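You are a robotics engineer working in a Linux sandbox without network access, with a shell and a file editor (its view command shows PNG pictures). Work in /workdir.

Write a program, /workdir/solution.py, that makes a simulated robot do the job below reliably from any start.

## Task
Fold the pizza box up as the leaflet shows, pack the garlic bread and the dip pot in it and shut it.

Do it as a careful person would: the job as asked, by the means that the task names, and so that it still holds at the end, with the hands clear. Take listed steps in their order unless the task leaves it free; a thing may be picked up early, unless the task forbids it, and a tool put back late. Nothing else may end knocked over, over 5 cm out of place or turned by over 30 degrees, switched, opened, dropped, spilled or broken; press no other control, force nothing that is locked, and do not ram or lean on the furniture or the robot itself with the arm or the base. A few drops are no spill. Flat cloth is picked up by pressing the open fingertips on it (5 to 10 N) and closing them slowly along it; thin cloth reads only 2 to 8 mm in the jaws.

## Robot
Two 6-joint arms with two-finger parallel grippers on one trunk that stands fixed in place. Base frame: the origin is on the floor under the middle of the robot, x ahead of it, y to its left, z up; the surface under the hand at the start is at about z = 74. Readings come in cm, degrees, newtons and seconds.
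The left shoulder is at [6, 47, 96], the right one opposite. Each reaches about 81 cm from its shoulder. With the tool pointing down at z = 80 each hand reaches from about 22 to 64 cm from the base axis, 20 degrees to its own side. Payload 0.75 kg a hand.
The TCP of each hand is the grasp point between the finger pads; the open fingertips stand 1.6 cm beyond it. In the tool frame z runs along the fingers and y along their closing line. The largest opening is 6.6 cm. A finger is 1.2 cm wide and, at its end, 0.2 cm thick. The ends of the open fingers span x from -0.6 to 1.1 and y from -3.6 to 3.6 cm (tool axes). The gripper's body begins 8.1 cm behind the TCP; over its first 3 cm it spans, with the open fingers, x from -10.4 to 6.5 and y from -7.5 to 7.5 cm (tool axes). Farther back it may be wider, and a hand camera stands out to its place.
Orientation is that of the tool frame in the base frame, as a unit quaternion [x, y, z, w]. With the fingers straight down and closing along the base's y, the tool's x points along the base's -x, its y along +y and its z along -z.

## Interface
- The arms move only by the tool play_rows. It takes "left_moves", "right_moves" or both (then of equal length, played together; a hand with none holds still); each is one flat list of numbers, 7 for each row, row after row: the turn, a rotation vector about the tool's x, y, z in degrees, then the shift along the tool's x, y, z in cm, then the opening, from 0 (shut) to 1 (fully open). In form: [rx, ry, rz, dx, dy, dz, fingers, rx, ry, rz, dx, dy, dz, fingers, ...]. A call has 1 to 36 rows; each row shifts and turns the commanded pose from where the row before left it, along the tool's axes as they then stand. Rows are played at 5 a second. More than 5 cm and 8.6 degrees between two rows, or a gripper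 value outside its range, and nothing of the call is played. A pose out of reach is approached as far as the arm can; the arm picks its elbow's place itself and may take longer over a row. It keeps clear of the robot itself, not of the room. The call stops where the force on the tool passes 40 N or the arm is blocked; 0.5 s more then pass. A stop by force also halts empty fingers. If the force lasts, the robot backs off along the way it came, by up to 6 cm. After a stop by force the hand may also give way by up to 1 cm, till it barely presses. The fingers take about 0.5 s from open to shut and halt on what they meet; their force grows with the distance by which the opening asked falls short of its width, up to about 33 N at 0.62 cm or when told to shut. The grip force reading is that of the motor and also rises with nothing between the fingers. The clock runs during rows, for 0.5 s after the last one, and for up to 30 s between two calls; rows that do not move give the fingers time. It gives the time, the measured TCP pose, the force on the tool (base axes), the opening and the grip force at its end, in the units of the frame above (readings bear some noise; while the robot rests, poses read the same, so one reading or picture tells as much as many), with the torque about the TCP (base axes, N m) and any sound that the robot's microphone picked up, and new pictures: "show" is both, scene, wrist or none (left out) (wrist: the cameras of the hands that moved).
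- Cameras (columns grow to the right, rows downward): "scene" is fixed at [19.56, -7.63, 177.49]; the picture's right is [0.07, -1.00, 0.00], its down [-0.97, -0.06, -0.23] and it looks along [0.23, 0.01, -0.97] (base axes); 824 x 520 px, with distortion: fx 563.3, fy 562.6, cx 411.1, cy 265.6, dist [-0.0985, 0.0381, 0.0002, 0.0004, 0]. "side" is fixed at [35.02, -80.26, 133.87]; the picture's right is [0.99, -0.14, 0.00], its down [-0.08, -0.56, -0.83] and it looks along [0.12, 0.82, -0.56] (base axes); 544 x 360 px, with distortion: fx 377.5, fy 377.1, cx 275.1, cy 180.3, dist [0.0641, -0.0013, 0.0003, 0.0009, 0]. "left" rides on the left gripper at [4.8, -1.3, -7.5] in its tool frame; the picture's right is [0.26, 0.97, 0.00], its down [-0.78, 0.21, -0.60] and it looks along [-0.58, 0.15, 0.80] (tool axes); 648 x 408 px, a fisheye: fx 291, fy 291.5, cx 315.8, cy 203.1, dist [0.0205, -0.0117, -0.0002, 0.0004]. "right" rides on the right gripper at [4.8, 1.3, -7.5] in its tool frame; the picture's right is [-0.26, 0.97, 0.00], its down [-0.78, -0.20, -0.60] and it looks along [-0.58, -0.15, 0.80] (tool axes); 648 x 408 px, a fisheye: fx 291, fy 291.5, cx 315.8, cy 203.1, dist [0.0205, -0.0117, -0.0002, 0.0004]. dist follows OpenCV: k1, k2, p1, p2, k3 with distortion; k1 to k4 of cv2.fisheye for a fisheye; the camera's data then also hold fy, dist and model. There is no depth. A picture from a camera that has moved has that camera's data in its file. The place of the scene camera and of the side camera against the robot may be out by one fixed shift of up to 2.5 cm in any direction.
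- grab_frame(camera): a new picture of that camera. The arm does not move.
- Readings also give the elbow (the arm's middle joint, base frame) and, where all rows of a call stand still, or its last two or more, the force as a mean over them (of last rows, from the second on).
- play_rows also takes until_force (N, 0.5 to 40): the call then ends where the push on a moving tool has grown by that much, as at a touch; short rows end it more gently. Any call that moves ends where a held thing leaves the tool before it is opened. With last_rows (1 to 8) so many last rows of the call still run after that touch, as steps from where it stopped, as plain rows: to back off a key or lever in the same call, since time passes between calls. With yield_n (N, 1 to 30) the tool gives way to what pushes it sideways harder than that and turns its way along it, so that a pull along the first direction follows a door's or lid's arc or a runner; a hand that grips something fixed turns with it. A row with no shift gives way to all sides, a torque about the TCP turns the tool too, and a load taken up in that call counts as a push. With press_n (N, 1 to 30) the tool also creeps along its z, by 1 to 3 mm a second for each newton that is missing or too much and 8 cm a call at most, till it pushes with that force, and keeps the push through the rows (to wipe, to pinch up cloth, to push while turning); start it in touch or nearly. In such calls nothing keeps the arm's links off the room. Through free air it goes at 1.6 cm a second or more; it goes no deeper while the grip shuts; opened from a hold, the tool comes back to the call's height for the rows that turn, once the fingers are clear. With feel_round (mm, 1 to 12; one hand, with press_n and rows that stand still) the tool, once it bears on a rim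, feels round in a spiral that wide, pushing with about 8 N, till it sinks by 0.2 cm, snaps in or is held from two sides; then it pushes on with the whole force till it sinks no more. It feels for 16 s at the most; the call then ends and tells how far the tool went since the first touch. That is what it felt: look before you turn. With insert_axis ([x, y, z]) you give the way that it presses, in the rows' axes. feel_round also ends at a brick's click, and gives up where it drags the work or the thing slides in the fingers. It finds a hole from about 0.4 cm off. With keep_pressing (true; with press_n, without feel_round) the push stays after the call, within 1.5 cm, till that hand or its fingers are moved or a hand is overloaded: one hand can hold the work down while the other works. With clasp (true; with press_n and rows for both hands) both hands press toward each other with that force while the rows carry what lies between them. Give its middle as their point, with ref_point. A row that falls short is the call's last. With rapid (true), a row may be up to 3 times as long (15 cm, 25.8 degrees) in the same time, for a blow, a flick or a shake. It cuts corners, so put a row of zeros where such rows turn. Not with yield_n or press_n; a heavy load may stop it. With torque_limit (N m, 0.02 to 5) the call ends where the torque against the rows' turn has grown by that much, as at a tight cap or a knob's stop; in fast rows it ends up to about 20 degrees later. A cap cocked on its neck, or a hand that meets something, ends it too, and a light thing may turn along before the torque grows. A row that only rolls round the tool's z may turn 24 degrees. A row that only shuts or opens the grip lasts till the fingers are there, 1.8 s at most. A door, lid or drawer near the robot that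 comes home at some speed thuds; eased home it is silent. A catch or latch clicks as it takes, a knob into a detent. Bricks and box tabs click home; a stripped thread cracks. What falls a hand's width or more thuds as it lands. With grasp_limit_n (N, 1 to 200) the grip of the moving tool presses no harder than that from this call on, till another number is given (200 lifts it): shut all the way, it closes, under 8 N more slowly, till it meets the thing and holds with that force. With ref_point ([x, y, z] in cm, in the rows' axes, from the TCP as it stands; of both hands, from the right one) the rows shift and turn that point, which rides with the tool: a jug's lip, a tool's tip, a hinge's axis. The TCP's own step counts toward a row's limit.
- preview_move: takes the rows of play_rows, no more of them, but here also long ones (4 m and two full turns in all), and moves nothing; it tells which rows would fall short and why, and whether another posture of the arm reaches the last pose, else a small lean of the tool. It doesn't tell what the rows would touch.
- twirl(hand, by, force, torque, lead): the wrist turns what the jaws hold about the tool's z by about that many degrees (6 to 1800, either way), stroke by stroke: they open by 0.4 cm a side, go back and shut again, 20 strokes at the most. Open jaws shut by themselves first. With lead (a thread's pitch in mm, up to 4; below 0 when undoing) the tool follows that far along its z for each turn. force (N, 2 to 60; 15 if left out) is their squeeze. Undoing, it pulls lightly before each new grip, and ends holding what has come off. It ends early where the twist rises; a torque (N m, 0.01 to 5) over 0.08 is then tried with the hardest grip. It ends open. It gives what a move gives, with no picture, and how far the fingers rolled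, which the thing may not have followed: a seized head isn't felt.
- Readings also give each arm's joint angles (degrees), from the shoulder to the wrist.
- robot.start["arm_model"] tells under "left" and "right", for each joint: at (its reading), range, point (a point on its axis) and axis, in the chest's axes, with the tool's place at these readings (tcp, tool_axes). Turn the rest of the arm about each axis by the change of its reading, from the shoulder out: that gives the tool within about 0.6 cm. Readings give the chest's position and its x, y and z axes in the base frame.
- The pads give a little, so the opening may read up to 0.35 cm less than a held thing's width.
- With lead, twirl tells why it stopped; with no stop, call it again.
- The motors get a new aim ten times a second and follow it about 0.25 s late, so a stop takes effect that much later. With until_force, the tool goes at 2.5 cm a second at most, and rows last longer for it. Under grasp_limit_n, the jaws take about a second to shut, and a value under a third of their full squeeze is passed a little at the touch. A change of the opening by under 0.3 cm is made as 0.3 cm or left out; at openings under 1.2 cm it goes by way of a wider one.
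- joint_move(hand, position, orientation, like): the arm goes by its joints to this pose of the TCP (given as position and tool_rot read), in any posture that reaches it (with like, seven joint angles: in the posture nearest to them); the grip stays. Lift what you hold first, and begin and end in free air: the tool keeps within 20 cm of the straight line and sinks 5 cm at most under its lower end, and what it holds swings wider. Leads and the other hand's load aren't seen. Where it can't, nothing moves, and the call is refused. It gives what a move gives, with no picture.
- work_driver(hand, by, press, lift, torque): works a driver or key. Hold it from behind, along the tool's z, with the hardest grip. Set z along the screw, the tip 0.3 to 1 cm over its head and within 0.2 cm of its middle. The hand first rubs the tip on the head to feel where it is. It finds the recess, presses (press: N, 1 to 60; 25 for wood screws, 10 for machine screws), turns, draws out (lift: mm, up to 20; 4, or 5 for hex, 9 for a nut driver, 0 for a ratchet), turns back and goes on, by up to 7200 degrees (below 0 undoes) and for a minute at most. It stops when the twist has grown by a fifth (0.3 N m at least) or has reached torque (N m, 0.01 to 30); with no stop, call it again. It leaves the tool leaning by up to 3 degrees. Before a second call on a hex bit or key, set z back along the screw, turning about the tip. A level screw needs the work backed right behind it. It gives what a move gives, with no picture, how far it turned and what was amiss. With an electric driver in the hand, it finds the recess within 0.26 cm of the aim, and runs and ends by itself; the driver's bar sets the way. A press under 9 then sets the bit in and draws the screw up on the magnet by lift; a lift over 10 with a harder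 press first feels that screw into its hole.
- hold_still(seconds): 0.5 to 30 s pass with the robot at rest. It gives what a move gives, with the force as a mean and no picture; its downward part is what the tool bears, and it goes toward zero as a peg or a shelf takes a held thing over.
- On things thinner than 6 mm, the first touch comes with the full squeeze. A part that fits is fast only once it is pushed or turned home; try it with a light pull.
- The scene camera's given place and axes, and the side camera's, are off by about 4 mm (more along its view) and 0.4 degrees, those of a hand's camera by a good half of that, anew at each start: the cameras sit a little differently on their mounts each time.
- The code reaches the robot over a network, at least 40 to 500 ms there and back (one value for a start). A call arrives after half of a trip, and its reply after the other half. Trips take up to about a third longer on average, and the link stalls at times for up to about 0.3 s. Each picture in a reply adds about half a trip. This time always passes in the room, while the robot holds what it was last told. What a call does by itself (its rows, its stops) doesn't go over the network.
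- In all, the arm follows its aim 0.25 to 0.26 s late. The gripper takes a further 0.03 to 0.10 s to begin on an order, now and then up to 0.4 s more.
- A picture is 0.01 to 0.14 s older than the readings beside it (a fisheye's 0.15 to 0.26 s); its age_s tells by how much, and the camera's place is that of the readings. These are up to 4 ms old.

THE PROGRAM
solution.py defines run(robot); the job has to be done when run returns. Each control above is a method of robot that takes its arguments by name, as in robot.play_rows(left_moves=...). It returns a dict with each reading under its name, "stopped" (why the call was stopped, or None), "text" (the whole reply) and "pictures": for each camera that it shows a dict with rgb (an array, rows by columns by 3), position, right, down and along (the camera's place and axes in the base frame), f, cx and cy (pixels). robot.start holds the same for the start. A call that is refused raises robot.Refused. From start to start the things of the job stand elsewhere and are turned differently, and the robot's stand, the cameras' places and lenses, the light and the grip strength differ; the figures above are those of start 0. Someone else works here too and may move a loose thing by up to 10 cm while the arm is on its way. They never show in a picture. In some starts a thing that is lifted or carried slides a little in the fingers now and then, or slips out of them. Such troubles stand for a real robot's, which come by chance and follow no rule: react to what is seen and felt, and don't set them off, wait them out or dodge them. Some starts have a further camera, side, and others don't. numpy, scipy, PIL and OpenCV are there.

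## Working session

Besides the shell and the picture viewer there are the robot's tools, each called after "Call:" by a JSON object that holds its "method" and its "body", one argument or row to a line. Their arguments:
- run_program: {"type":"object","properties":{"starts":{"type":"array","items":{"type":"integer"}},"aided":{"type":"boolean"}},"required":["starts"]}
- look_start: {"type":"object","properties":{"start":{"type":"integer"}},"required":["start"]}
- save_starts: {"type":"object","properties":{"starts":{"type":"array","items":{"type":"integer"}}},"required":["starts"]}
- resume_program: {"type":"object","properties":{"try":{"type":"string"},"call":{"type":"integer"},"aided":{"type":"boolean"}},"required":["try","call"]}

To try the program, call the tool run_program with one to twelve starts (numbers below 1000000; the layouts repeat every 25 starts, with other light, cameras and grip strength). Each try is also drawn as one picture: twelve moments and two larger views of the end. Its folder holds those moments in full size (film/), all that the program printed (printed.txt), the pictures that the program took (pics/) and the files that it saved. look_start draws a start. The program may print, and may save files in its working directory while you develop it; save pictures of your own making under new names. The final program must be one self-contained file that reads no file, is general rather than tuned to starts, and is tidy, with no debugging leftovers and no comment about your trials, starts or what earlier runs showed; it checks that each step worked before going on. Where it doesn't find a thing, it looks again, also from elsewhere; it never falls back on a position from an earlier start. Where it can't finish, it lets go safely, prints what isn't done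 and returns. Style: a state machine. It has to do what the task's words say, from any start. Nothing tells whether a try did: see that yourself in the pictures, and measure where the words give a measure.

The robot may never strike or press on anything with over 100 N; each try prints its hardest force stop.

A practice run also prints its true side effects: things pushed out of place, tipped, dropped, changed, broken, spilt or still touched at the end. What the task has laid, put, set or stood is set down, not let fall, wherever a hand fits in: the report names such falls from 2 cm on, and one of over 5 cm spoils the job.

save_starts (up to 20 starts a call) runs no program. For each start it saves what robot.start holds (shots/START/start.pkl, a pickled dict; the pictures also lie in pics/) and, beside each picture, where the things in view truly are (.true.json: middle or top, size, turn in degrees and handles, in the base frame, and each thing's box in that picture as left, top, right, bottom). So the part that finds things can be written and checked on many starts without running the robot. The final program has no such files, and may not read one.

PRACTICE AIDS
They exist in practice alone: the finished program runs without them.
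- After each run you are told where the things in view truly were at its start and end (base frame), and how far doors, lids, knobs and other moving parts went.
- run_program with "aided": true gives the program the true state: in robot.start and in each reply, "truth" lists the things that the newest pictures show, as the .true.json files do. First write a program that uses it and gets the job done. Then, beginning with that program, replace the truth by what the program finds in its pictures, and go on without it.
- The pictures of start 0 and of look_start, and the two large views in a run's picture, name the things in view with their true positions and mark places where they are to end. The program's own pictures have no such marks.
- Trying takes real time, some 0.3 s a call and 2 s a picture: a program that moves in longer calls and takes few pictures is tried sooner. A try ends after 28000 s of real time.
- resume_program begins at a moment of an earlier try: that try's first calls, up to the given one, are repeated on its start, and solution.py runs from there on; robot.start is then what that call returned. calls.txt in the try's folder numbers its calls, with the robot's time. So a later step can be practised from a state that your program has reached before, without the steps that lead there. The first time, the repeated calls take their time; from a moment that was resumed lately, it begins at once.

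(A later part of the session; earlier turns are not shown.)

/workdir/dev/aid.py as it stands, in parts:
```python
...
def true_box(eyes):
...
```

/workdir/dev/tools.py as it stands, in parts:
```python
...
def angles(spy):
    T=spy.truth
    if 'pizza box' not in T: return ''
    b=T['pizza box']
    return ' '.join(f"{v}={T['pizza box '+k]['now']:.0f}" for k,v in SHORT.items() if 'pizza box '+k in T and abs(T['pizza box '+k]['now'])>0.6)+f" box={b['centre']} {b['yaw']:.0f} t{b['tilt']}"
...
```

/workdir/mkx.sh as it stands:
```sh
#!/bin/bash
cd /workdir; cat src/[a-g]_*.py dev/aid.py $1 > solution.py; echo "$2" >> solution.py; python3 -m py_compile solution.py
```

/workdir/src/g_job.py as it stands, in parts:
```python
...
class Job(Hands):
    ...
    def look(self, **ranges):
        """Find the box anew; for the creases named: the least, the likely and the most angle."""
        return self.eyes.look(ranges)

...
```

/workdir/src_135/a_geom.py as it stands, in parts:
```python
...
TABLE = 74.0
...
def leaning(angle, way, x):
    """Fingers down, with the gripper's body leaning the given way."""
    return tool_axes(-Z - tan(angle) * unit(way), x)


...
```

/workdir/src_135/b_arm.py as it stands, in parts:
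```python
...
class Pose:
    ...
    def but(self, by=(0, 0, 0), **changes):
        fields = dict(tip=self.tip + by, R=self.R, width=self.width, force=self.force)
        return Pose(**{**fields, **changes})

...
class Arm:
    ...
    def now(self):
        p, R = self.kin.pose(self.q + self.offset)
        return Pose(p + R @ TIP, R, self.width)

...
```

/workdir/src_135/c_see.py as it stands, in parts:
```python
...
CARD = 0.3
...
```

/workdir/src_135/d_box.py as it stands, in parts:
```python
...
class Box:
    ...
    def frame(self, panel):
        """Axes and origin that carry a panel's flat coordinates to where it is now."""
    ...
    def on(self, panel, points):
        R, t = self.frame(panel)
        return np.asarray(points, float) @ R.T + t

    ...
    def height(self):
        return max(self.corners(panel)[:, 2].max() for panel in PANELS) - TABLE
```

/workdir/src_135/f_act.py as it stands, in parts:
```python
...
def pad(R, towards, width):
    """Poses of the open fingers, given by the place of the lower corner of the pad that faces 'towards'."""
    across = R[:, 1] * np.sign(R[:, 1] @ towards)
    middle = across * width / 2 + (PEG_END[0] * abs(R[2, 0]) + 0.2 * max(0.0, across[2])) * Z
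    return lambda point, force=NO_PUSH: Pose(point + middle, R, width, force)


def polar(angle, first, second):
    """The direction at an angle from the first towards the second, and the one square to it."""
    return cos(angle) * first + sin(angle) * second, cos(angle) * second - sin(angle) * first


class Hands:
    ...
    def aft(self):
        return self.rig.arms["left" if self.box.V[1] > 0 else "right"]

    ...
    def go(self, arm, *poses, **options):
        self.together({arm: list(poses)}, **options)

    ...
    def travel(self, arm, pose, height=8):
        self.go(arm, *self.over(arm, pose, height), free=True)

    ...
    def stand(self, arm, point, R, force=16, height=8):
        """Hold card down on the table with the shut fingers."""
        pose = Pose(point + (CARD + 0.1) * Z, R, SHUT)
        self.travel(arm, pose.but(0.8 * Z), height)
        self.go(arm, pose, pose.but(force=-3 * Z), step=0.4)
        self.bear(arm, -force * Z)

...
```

```bash
cd /workdir && cat > dev/exp_lift.py <<'EOF'
def lift_try(self, n):
    self.stand(self.fore, self.box.at(0, 2), leaning(25, -self.box.V, -self.box.U), 14)
    box = self.look(back=(0,2,20),lid=(0,14,30))
    def at(back, lid, width=2.0):
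        raised, finger = box.but(back=back, lid=lid), pad(leaning(35, box.V, -box.U), -box.V, width)
        if back + lid > 55:
            return finger(raised.on("flap", [0, 35, -CARD / 2]))
        point = raised.on("flap", [0, 37.02, -CARD / 2]) - 2 * polar(55, box.V, Z)[0]
        return finger(point + max(0.0, TABLE + 0.3 - point[2]) * polar(55, box.V, Z)[0])
    back, lid = box.angles["back"], box.angles["lid"]
    def snap(tag):
        self.rig.robot.grab_frame(camera='scene')
        t=true_box(self.eyes); p=self.aft.now(); y=p.R[:,1]*np.sign(p.R[:,1]@t.V); tip=p.tip+y*self.aft.width/2
        R,o=t.frame('flap')
        print(tag,'tip on flap',(tip-o)@R, 'w%.1f'%self.aft.width,'back %.0f lid %.0f flap %.0f'%tuple(t.angles[k] for k in('back','lid','flap')),'fbe %.0f'%t.angles['far back ear'],t.place)
    self.travel(self.aft, at(back, lid, 5).but(2.5 * box.V), box.height()+3)
    up=[at(a, min(11, lid + a - back)) for a in np.linspace(back + 3, 77, 14)]
    entry=[at(back, lid, 5), at(back, lid, 5), at(back + 1, lid, 3.5)]
    self.go(self.aft,*entry,*up[:n]); snap(n)
    for i,p in enumerate(up[n:11]): self.go(self.aft,p); snap(n+i+1)
EOF
./mkx.sh dev/exp_lift.py 'def run(robot):
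 job=load(robot,"137_start134","back_wall2"); job.rig.robot.n=707
 job.rig.robot.truth.update({t["name"]:t for t in robot.start.get("truth") or []})
 job.rig.take(robot.start); job.rig.relax(); job.stand_back()
 for cam in job.rig.cameras: job.rig.robot.grab_frame(camera=cam)
 job.eyes.box=true_box(job.eyes)
 job.fold_ear("far","back",156)
 lift_try(job,3)'
```

```text
(no output)
```

Call:
{"method": "resume_program", "body": {
  "try": "136_start134",
  "call": 707,
  "aided": true
}}

```text
start 134: the program ran to its end; ended at 1281 s after 51 calls; force stops 0; side effects: pizza box is still touched; pizza box flap is still touched; picture: runs/147_start134/film.png
truly, at the start (base frame, cm): pizza box middle [42.1, -0.1, 74.1], turned 7.0 degrees; garlic bread middle [64.8, 45.7, 75.2], turned 167.0 degrees; pizza box inside top [42.1, 0.0, 74.3], turned 7.0 degrees; dip pot middle [50.8, -39.4, 75.1], turned 18.0 degrees; pizza box left back ear middle [29.1, 10.4, 74.1], turned to 0.0 degrees (shut 90.0, open 0.0); pizza box left side middle [30.6, -1.6, 74.1], turned to 0.0 degrees (shut 90.0, open 0.0); pizza box left front ear middle [32.1, -13.7, 74.1], turned to -0.0 degrees (shut 90.0, open 0.0); pizza box left lid wing middle [28.6, 22.4, 74.1], turned to 0.0 degrees (shut 90.0, open 0.0); pizza box back wall middle [40.6, 11.9, 74.1], turned to -0.0 degrees (shut 90.0, open 0.0); pizza box front wall middle [43.6, -12.2, 74.1], turned to -0.0 degrees (shut 90.0, open 0.0); pizza box lid middle [39.2, 23.4, 74.1], turned to 0.0 degrees (shut 90.0, open 0.0); pizza box wall top middle [44.0, -14.9, 74.1], turned to -0.0 degrees (shut 90.0, open 0.0); pizza box inner wall middle [44.3, -17.7, 74.1], turned to 0.0 degrees (shut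 90.0, open 0.0); pizza box right back ear middle [52.1, 13.3, 74.1], turned to 0.0 degrees (shut 90.0, open 0.0); pizza box lid flap middle [37.8, 34.5, 74.1], turned to 0.0 degrees (shut 90.0, open 0.0); pizza box right lid wing middle [49.7, 25.0, 74.1], turned to 0.0 degrees (shut 90.0, open 0.0)
truly, at the end (base frame, cm): pizza box middle [34.5, 0.4, 74.1], turned -11.0 degrees; garlic bread middle [64.8, 45.7, 75.2], turned 167.0 degrees; pizza box inside top [34.5, 0.5, 74.3], turned -11.0 degrees; dip pot middle [56.9, -48.9, 75.1], turned 18.0 degrees; pizza box lid flap middle [38.0, 18.3, 96.0], turned to 1.2 degrees (shut 90.0, open 0.0); pizza box right side middle [43.5, -1.4, 76.6], turned to 89.2 degrees (shut 90.0, open 0.0); pizza box left side middle [25.5, 2.1, 76.6], turned to 90.1 degrees (shut 90.0, open 0.0); pizza box right back ear middle [42.6, 8.3, 76.6], turned to 90.0 degrees (shut 90.0, open 0.0); pizza box inner wall middle [32.7, -8.4, 76.6], turned to 90.0 degrees (shut 90.0, open 0.0); pizza box back wall middle [36.8, 12.1, 75.1], turned to 23.3 degrees (shut 90.0, open 0.0); pizza box left back ear middle [30.0, 10.8, 76.6], turned to 88.2 degrees (shut 90.0, open 0.0); pizza box front wall middle [32.6, -9.1, 76.6], turned to 89.4 degrees (shut 90.0, open 0.0); pizza box wall top middle [32.7, -8.8, 79.1], turned to 89.1 degrees (shut 90.0, open 0.0); pizza box lid middle [37.6, 16.1, 85.1], turned to 54.9 degrees (shut 90.0, open 0.0); pizza box right lid wing middle [45.4, 12.7, 85.8], turned to 101.9 degrees (shut 90.0, open 0.0); pizza box left lid wing middle [29.1, 16.0, 85.8], turned to 101.8 degrees (shut 90.0, open 0.0)
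truly, parts that move: pizza box left back ear turns from 90 (shut) to 0 (open) degrees: 0 at the start, 0 to 88.2 on the way, 88.2 at the end; pizza box left side turns from 90 (shut) to 0 (open) degrees: 0 at the start, 0 to 90.1 on the way, 90.1 at the end; pizza box left front ear turns from 90 (shut) to 0 (open) degrees: -0 at the start, -0 to -0 on the way, -0 at the end; pizza box left lid wing turns from 90 (shut) to 0 (open) degrees: 0 at the start, 0 to 101.9 on the way, 101.8 at the end; pizza box back wall turns from 90 (shut) to 0 (open) degrees: -0 at the start, -0 to 23.3 on the way, 23.3 at the end; pizza box front wall turns from 90 (shut) to 0 (open) degrees: -0 at the start, -0 to 89.4 on the way, 89.4 at the end; pizza box lid turns from 90 (shut) to 0 (open) degrees: 0 at the start, 0 to 54.9 on the way, 54.9 at the end; pizza box wall top turns from 90 (shut) to 0 (open) degrees: -0 at the start, -0 to 89.1 on the way, 89.1 at the end
3 tip on flap [ 0.1 35.4 -0.7] w1.9 back 6 lid 22 flap 1 fbe 90 [ 34.6   0.1 -11.3]
4 tip on flap [ 0.1 35.3 -0.6] w1.9 back 8 lid 26 flap 1 fbe 90 [ 34.6   0.1 -11.3]
5 tip on flap [-0.  35.4 -0.4] w1.9 back 11 lid 30 flap 1 fbe 90 [ 34.6   0.1 -11.4]
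6 tip on flap [ 0.1 35.6 -0.4] w1.9 back 13 lid 34 flap 1 fbe 90 [ 34.6   0.1 -11.2]
7 tip on flap [ 0.1 35.7 -0.1] w1.9 back 15 lid 39 flap 1 fbe 90 [ 34.6   0.1 -11.1]
8 tip on flap [ 0.1 35.9 -0.2] w1.9 back 18 lid 43 flap 1 fbe 90 [ 34.6   0.1 -11.3]
9 tip on flap [ 0.1 36.1 -0.2] w1.9 back 20 lid 46 flap 1 fbe 90 [ 34.6   0.1 -11.2]
10 tip on flap [ 0.2 36.4 -0.1] w1.9 back 22 lid 51 flap 1 fbe 90 [ 34.6   0.1 -11. ]
11 tip on flap [ 0.1 36.8 -0.1] w1.9 back 23 lid 55 flap 1 fbe 90 [ 34.6   0.1 -11. ]
```

```bash
cd /workdir
ls -d runs/10[678]*; awk '/def back_wall/,/def see_lid|def wings/' runs/107*/solution.py | head -60; ./mkx.sh dev/exp_lift.py 'def run(robot):
 job=load(robot,"137_start134","back_wall"); job.rig.robot.n=512
 job.rig.robot.truth.update({t["name"]:t for t in robot.start.get("truth") or []})
 job.rig.take(robot.start); job.rig.relax(); job.stand_back()
 for cam in job.rig.cameras: job.rig.robot.grab_frame(camera=cam)
 job.eyes.box=true_box(job.eyes); print(brief(job.box))
 lift_try(job,2)'
```

```text
runs/106_start3
runs/107_start2
runs/107_start5
runs/107_start6
runs/108_start5
    def back_wall(self):
        """Raise the back wall and the lid. That is done again after the wings, which are creased on the table."""
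        box = self.box
        again = min(box.angles[name + " wing"] for name in SIDES) > WING_IN
        self.stand(self.fore, box.at(0, 2), leaning(25, -box.V, -box.U), 14)
        self.loosen(self.aft, "flap", 37.02, ("back", "lid"), 1.0, (9, 7, 11), 1.5, 32)
        box = self.box

        def at(back, lid, width=2.2):
            up = polar(max(55, back + lid), box.V, Z)[0]
            point = box.but(back=back, lid=lid).on("flap", [0, 37.02, -CARD / 2]) - 2.3 * up
            return pad(tool_axes(-up, -box.U), -box.V, width)(point + max(0.0, TABLE + 0.3 - point[2]) * up)

        # The lid's crease may give before the back wall's, so the flap is drawn taut for the rest of the way.
        back, lid = box.angles["back"], box.angles["lid"]
        self.travel(self.aft, at(back, lid).but(2.5 * box.V), 2)
        self.go(self.aft, *[at(back, a) for a in np.linspace(lid, 55 - back, 9)])
        held = at(back, 55 - back, CARD).but(width=0)
        self.go(self.aft, held, held, held, grasp_limit_n=5)
        peak = 77 if again else 92
        self.go(self.aft, *[at(back + t * (peak - back), (55 - back) * (1 - t) + 8 * t, CARD).but(width=0) for t in np.linspace(0, 1, 9)])
        self.dwell(5)
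        down = [at(a, 0) for a in np.linspace(peak - 7, 28 if again else 40, 5)]
        self.go(self.aft, at(peak, 8), at(peak, 8), *down, down[-1].but(3 * box.V + 3 * Z), grasp_limit_n=FULL_GRIP)
        angles = self.look(back=(0, 70), lid=(0, 25)).angles
        if angles["back"] + angles["lid"] < 16:
            raise Failed("the back wall does not come up")
        self.haul(self.fore, self.front_grip, self.station(38.5, -1, 3))
        self.let_go(self.fore)
        return "flap" if again else "wings"

    def see_lid(self, **ranges):
    def back_wall(self):
        """Raise the back wall and the lid. That is done again after the wings, which are creased on the table."""
        box = self.box
        again = min(box.angles[name + " wing"] for name in SIDES) > WING_IN
        self.stand(self.fore, box.at(0, 2), leaning(25, -box.V, -box.U), 14)
        self.loosen(self.aft, "flap", 37.02, ("back", "lid"), 1.0, (9, 7, 11), 1.5, 32)
        box = self.box

        def at(back, lid, width=2.2):
            up = polar(max(55, back + lid), box.V, Z)[0]
            point = box.but(back=back, lid=lid).on("flap", [0, 37.02, -CARD / 2]) - 2.3 * up
            return pad(tool_axes(-up, -box.U), -box.V, width)(point + max(0.0, TABLE + 0.3 - point[2]) * up)

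        # The lid's crease may give before the back wall's, so the flap is drawn taut for the rest of the way.
        back, lid = box.angles["back"], box.angles["lid"]
        self.travel(self.aft, at(back, lid).but(2.5 * box.V), 2)
        self.go(self.aft, *[at(back, a) for a in np.linspace(lid, 55 - back, 9)])
        held = at(back, 55 - back, CARD).but(width=0)
        self.go(self.aft, held, held, held, grasp_limit_n=5)
        peak = 77 if again else 92
        self.go(self.aft, *[at(back + t * (peak - back), (55 - back) * (1 - t) + 8 * t, CARD).but(width=0) for t in np.linspace(0, 1, 9)])
        self.dwell(5)
        down = [at(a, 0) for a in np.linspace(peak - 7, 28 if again else 40, 5)]
        self.go(self.aft, at(peak, 8), at(peak, 8), *down, down[-1].but(3 * box.V + 3 * Z), grasp_limit_n=FULL_GRIP)
        angles = self.look(back=(0, 70), lid=(0, 25)).angles
        if angles["back"] + angles["lid"] < 16:
            raise Failed("the back wall does not come up")
        self.haul(self.fore, self.front_grip, self.station(38.5, -1, 3))
```

Call:
{"method": "resume_program", "body": {
  "try": "136_start134",
  "call": 512,
  "aided": true
}}

```text
start 134: the program ran to its end; ended at 886 s after 35 calls; force stops 0; side effects: pizza box is still touched; pizza box flap is still touched; picture: runs/148_start134/film.png
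truly, at the start (base frame, cm): pizza box middle [42.1, -0.1, 74.1], turned 7.0 degrees; garlic bread middle [64.8, 45.7, 75.2], turned 167.0 degrees; pizza box inside top [42.1, 0.0, 74.3], turned 7.0 degrees; dip pot middle [50.8, -39.4, 75.1], turned 18.0 degrees; pizza box left back ear middle [29.1, 10.4, 74.1], turned to 0.0 degrees (shut 90.0, open 0.0); pizza box left side middle [30.6, -1.6, 74.1], turned to 0.0 degrees (shut 90.0, open 0.0); pizza box left front ear middle [32.1, -13.7, 74.1], turned to -0.0 degrees (shut 90.0, open 0.0); pizza box left lid wing middle [28.6, 22.4, 74.1], turned to 0.0 degrees (shut 90.0, open 0.0); pizza box back wall middle [40.6, 11.9, 74.1], turned to -0.0 degrees (shut 90.0, open 0.0); pizza box front wall middle [43.6, -12.2, 74.1], turned to -0.0 degrees (shut 90.0, open 0.0); pizza box lid middle [39.2, 23.4, 74.1], turned to 0.0 degrees (shut 90.0, open 0.0); pizza box wall top middle [44.0, -14.9, 74.1], turned to -0.0 degrees (shut 90.0, open 0.0); pizza box inner wall middle [44.3, -17.7, 74.1], turned to 0.0 degrees (shut 90.0, open 0.0); pizza box right back ear middle [52.1, 13.3, 74.1], turned to 0.0 degrees (shut 90.0, open 0.0); pizza box lid flap middle [37.8, 34.5, 74.1], turned to 0.0 degrees (shut 90.0, open 0.0); pizza box right lid wing middle [49.7, 25.0, 74.1], turned to 0.0 degrees (shut 90.0, open 0.0)
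truly, at the end (base frame, cm): pizza box middle [35.5, 2.3, 74.1], turned 0.0 degrees; garlic bread middle [64.8, 45.7, 75.2], turned 167.0 degrees; pizza box inside top [35.5, 2.5, 74.3], turned 0.0 degrees; dip pot middle [56.9, -48.9, 75.1], turned 18.0 degrees; pizza box lid flap middle [35.6, 21.0, 96.5], turned to 2.4 degrees (shut 90.0, open 0.0); pizza box right side middle [44.7, 2.3, 76.6], turned to 88.7 degrees (shut 90.0, open 0.0); pizza box left side middle [26.4, 2.4, 76.6], turned to 90.2 degrees (shut 90.0, open 0.0); pizza box inner wall middle [35.4, -6.7, 76.7], turned to 97.2 degrees (shut 90.0, open 0.0); pizza box front wall middle [35.4, -7.4, 76.6], turned to 89.5 degrees (shut 90.0, open 0.0); pizza box right back ear middle [42.1, 11.9, 76.7], turned to 83.3 degrees (shut 90.0, open 0.0); pizza box wall top middle [35.4, -7.0, 79.1], turned to 81.9 degrees (shut 90.0, open 0.0); pizza box back wall middle [35.6, 14.1, 75.5], turned to 32.5 degrees (shut 90.0, open 0.0); pizza box left back ear middle [29.2, 11.8, 76.6], turned to 88.5 degrees (shut 90.0, open 0.0); pizza box lid middle [35.6, 18.4, 85.7], turned to 43.3 degrees (shut 90.0, open 0.0); pizza box right lid wing middle [46.2, 18.4, 86.0], turned to 0.1 degrees (shut 90.0, open 0.0); pizza box left lid wing middle [25.0, 18.5, 86.0], turned to 0.1 degrees (shut 90.0, open 0.0)
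truly, parts that move: pizza box left back ear turns from 90 (shut) to 0 (open) degrees: 0 at the start, 0 to 88.6 on the way, 88.5 at the end; pizza box left side turns from 90 (shut) to 0 (open) degrees: 0 at the start, 0 to 90.2 on the way, 90.2 at the end; pizza box left front ear turns from 90 (shut) to 0 (open) degrees: -0 at the start, -0 to -0 on the way, -0 at the end; pizza box left lid wing turns from 90 (shut) to 0 (open) degrees: 0 at the start, 0 to 0.1 on the way, 0.1 at the end; pizza box back wall turns from 90 (shut) to 0 (open) degrees: -0 at the start, -0.1 to 32.5 on the way, 32.5 at the end; pizza box front wall turns from 90 (shut) to 0 (open) degrees: -0 at the start, -0 to 89.5 on the way, 89.5 at the end; pizza box lid turns from 90 (shut) to 0 (open) degrees: 0 at the start, 0 to 43.3 on the way, 43.3 at the end; pizza box wall top turns from 90 (shut) to 0 (open) degrees: -0 at the start, -0 to 81.9 on the way, 81.9 at the end
front=90 top=82 inner=97 lid=4 ns=90 nfe=90 nbe=88 fs=90 ffe=90 fbe=81 @35.5,1.9,-0
2 tip on flap [-0.  35.6 -1. ] w1.9 back 6 lid 13 flap 2 fbe 81 [35.6  2.  -0.5]
3 tip on flap [ 0.  35.6 -0.9] w1.9 back 9 lid 16 flap 2 fbe 81 [35.6  2.  -0.5]
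4 tip on flap [-0.1 35.6 -0.7] w2.0 back 12 lid 20 flap 2 fbe 81 [35.6  2.  -0.5]
5 tip on flap [-0.  35.6 -0.6] w2.0 back 15 lid 24 flap 2 fbe 81 [35.6  2.  -0.5]
6 tip on flap [ 0.1 35.6 -0.5] w2.0 back 18 lid 26 flap 2 fbe 81 [35.6  2.  -0.5]
7 tip on flap [ 0.3 35.7 -0.3] w2.0 back 21 lid 30 flap 2 fbe 81 [35.6  2.   0. ]
8 tip on flap [ 0.2 35.8 -0.2] w2.0 back 25 lid 32 flap 2 fbe 82 [35.6  2.   0. ]
9 tip on flap [ 0.2 35.8 -0.3] w2.0 back 28 lid 36 flap 2 fbe 82 [35.6  2.   0. ]
10 tip on flap [ 0.1 36.  -0.2] w2.0 back 29 lid 41 flap 2 fbe 82 [35.6  2.   0. ]
11 tip on flap [ 0.3 36.  -0.3] w2.0 back 32 lid 43 flap 2 fbe 83 [35.6  2.   0. ]
```

```bash
cd /workdir; ls; ls src; wc -l src/*; diff -r src src_135
```

```text
__pycache__
build.sh
common.py
dbg.py
dev
dry.py
dz.py
e1.txt
e2.txt
ee.py
ef.py
ev.py
fit9.pkl
good_134.py
good_135.py
ld.py
m1.png
mk.sh
mkx.sh
o1.py
o10.py
o11.py
o12.py
o13.py
o14.py
o15.py
o16.py
o17.py
o18.py
o19.py
o2.py
o20.py
o21.py
o22.py
o23.py
o3.py
o4.py
o5.py
o6.py
o7.py
o8.py
o9.py
off.py
offl.py
pics
probe.py
runs
sh.sh
shots
sim
solution.py
src
src_134
src_135
src_old
src_old2
src_old3
src_old4
src_old5
st.py
start0
vis.py
a_geom.py
b_arm.py
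c_see.py
d_box.py
e_eyes.py
f_act.py
g_job.py
h_main.py
    73 src/a_geom.py
   297 src/b_arm.py
   238 src/c_see.py
    71 src/d_box.py
   423 src/e_eyes.py
   268 src/f_act.py
   634 src/g_job.py
     5 src/h_main.py
  2009 total
diff -r src/g_job.py src_135/g_job.py
36d35
<     ear_limit = 85     # how far in the back ears must stand before the back wall is lifted
146c145
<         while loose := self.ears_out(**({"back": self.ear_limit} if self.latched else EAR_IN)):
---
>         while loose := self.ears_out(0, *(["back"] if self.latched else EAR_IN)):
154c153
<     def ears_out(self, **limits):
---
>     def ears_out(self, by, *ends):
156c155
<         return [(name, end) for name in SIDES for end, limit in limits.items() if self.box.angles[f"{name} {end} ear"] < limit]
---
>         return [(name, end) for name in SIDES for end in ends if self.box.angles[f"{name} {end} ear"] < EAR_IN[end] - by]
232c231
<         if self.box.angles["front"] < 35 and self.ears_out(front=70):
---
>         if self.box.angles["front"] < 35 and self.ears_out(6, "front"):
321c320
<         if box.angles["back"] < 10 and self.ears_out(back=self.ear_limit):
---
>         if box.angles["back"] < 10 and self.ears_out(5, "back"):
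336c335
<         self.travel(self.aft, at(back, lid, 5).but(2.5 * box.V), box.height() + 3)
---
>         self.travel(self.aft, at(back, lid, 5).but(2.5 * box.V), 2)
343,344c342
<         if angles["back"] < (9 if again else 15) or angles["back"] + angles["lid"] < 16:
<             self.ear_limit = np.clip(self.ear_limit + 1.5, 85, 88)
---
>         if angles["back"] < 5 or angles["back"] + angles["lid"] < 16:
346c344
<             self.look(**self.about(40, 15, "near back ear", "far back ear"))
---
>             self.eyes.look(self.about(40, 15, "near back ear", "far back ear"))
348d345
<         self.ear_limit = EAR_IN["back"]
```

```bash
cd /workdir; cat build.sh mk.sh mkx.sh sh.sh
```

```text
#!/bin/bash
cd /workdir; python3 - <<'PY'
import glob
open('solution.py','w').write('\n\n\n'.join(open(f).read().strip('\n') for f in sorted(glob.glob('src/[a-h]_*.py')))+'\n')
PY
python3 -m py_compile solution.py; wc -l solution.py
#!/bin/bash
# usage: mk.sh 'python code of run()'
cd /workdir; cat src/[a-g]_*.py dev/aid.py > solution.py; echo "$1" >> solution.py; python3 -m py_compile solution.py
#!/bin/bash
cd /workdir; cat src/[a-g]_*.py dev/aid.py $1 > solution.py; echo "$2" >> solution.py; python3 -m py_compile solution.py
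#!/bin/bash
# sh.sh RUN FROM TO : lines of detail.txt between two calls, without the idle ones
awk -v a=$2 -v b=$3 '{n=($1+0>0)?$1+0:(($2+0>0)?$2+0:$3+0)} n>=a && n<=b' /workdir/runs/$1*/detail.txt | grep -v -E '^[0-9]+ [a-z_]+  @|^CKPT' | sed -e 's/\[ */[/g; s/  */ /g; s/\. / /g; s/\.\]/]/g; s/-0 /0 /g' | cut -c1-170
```

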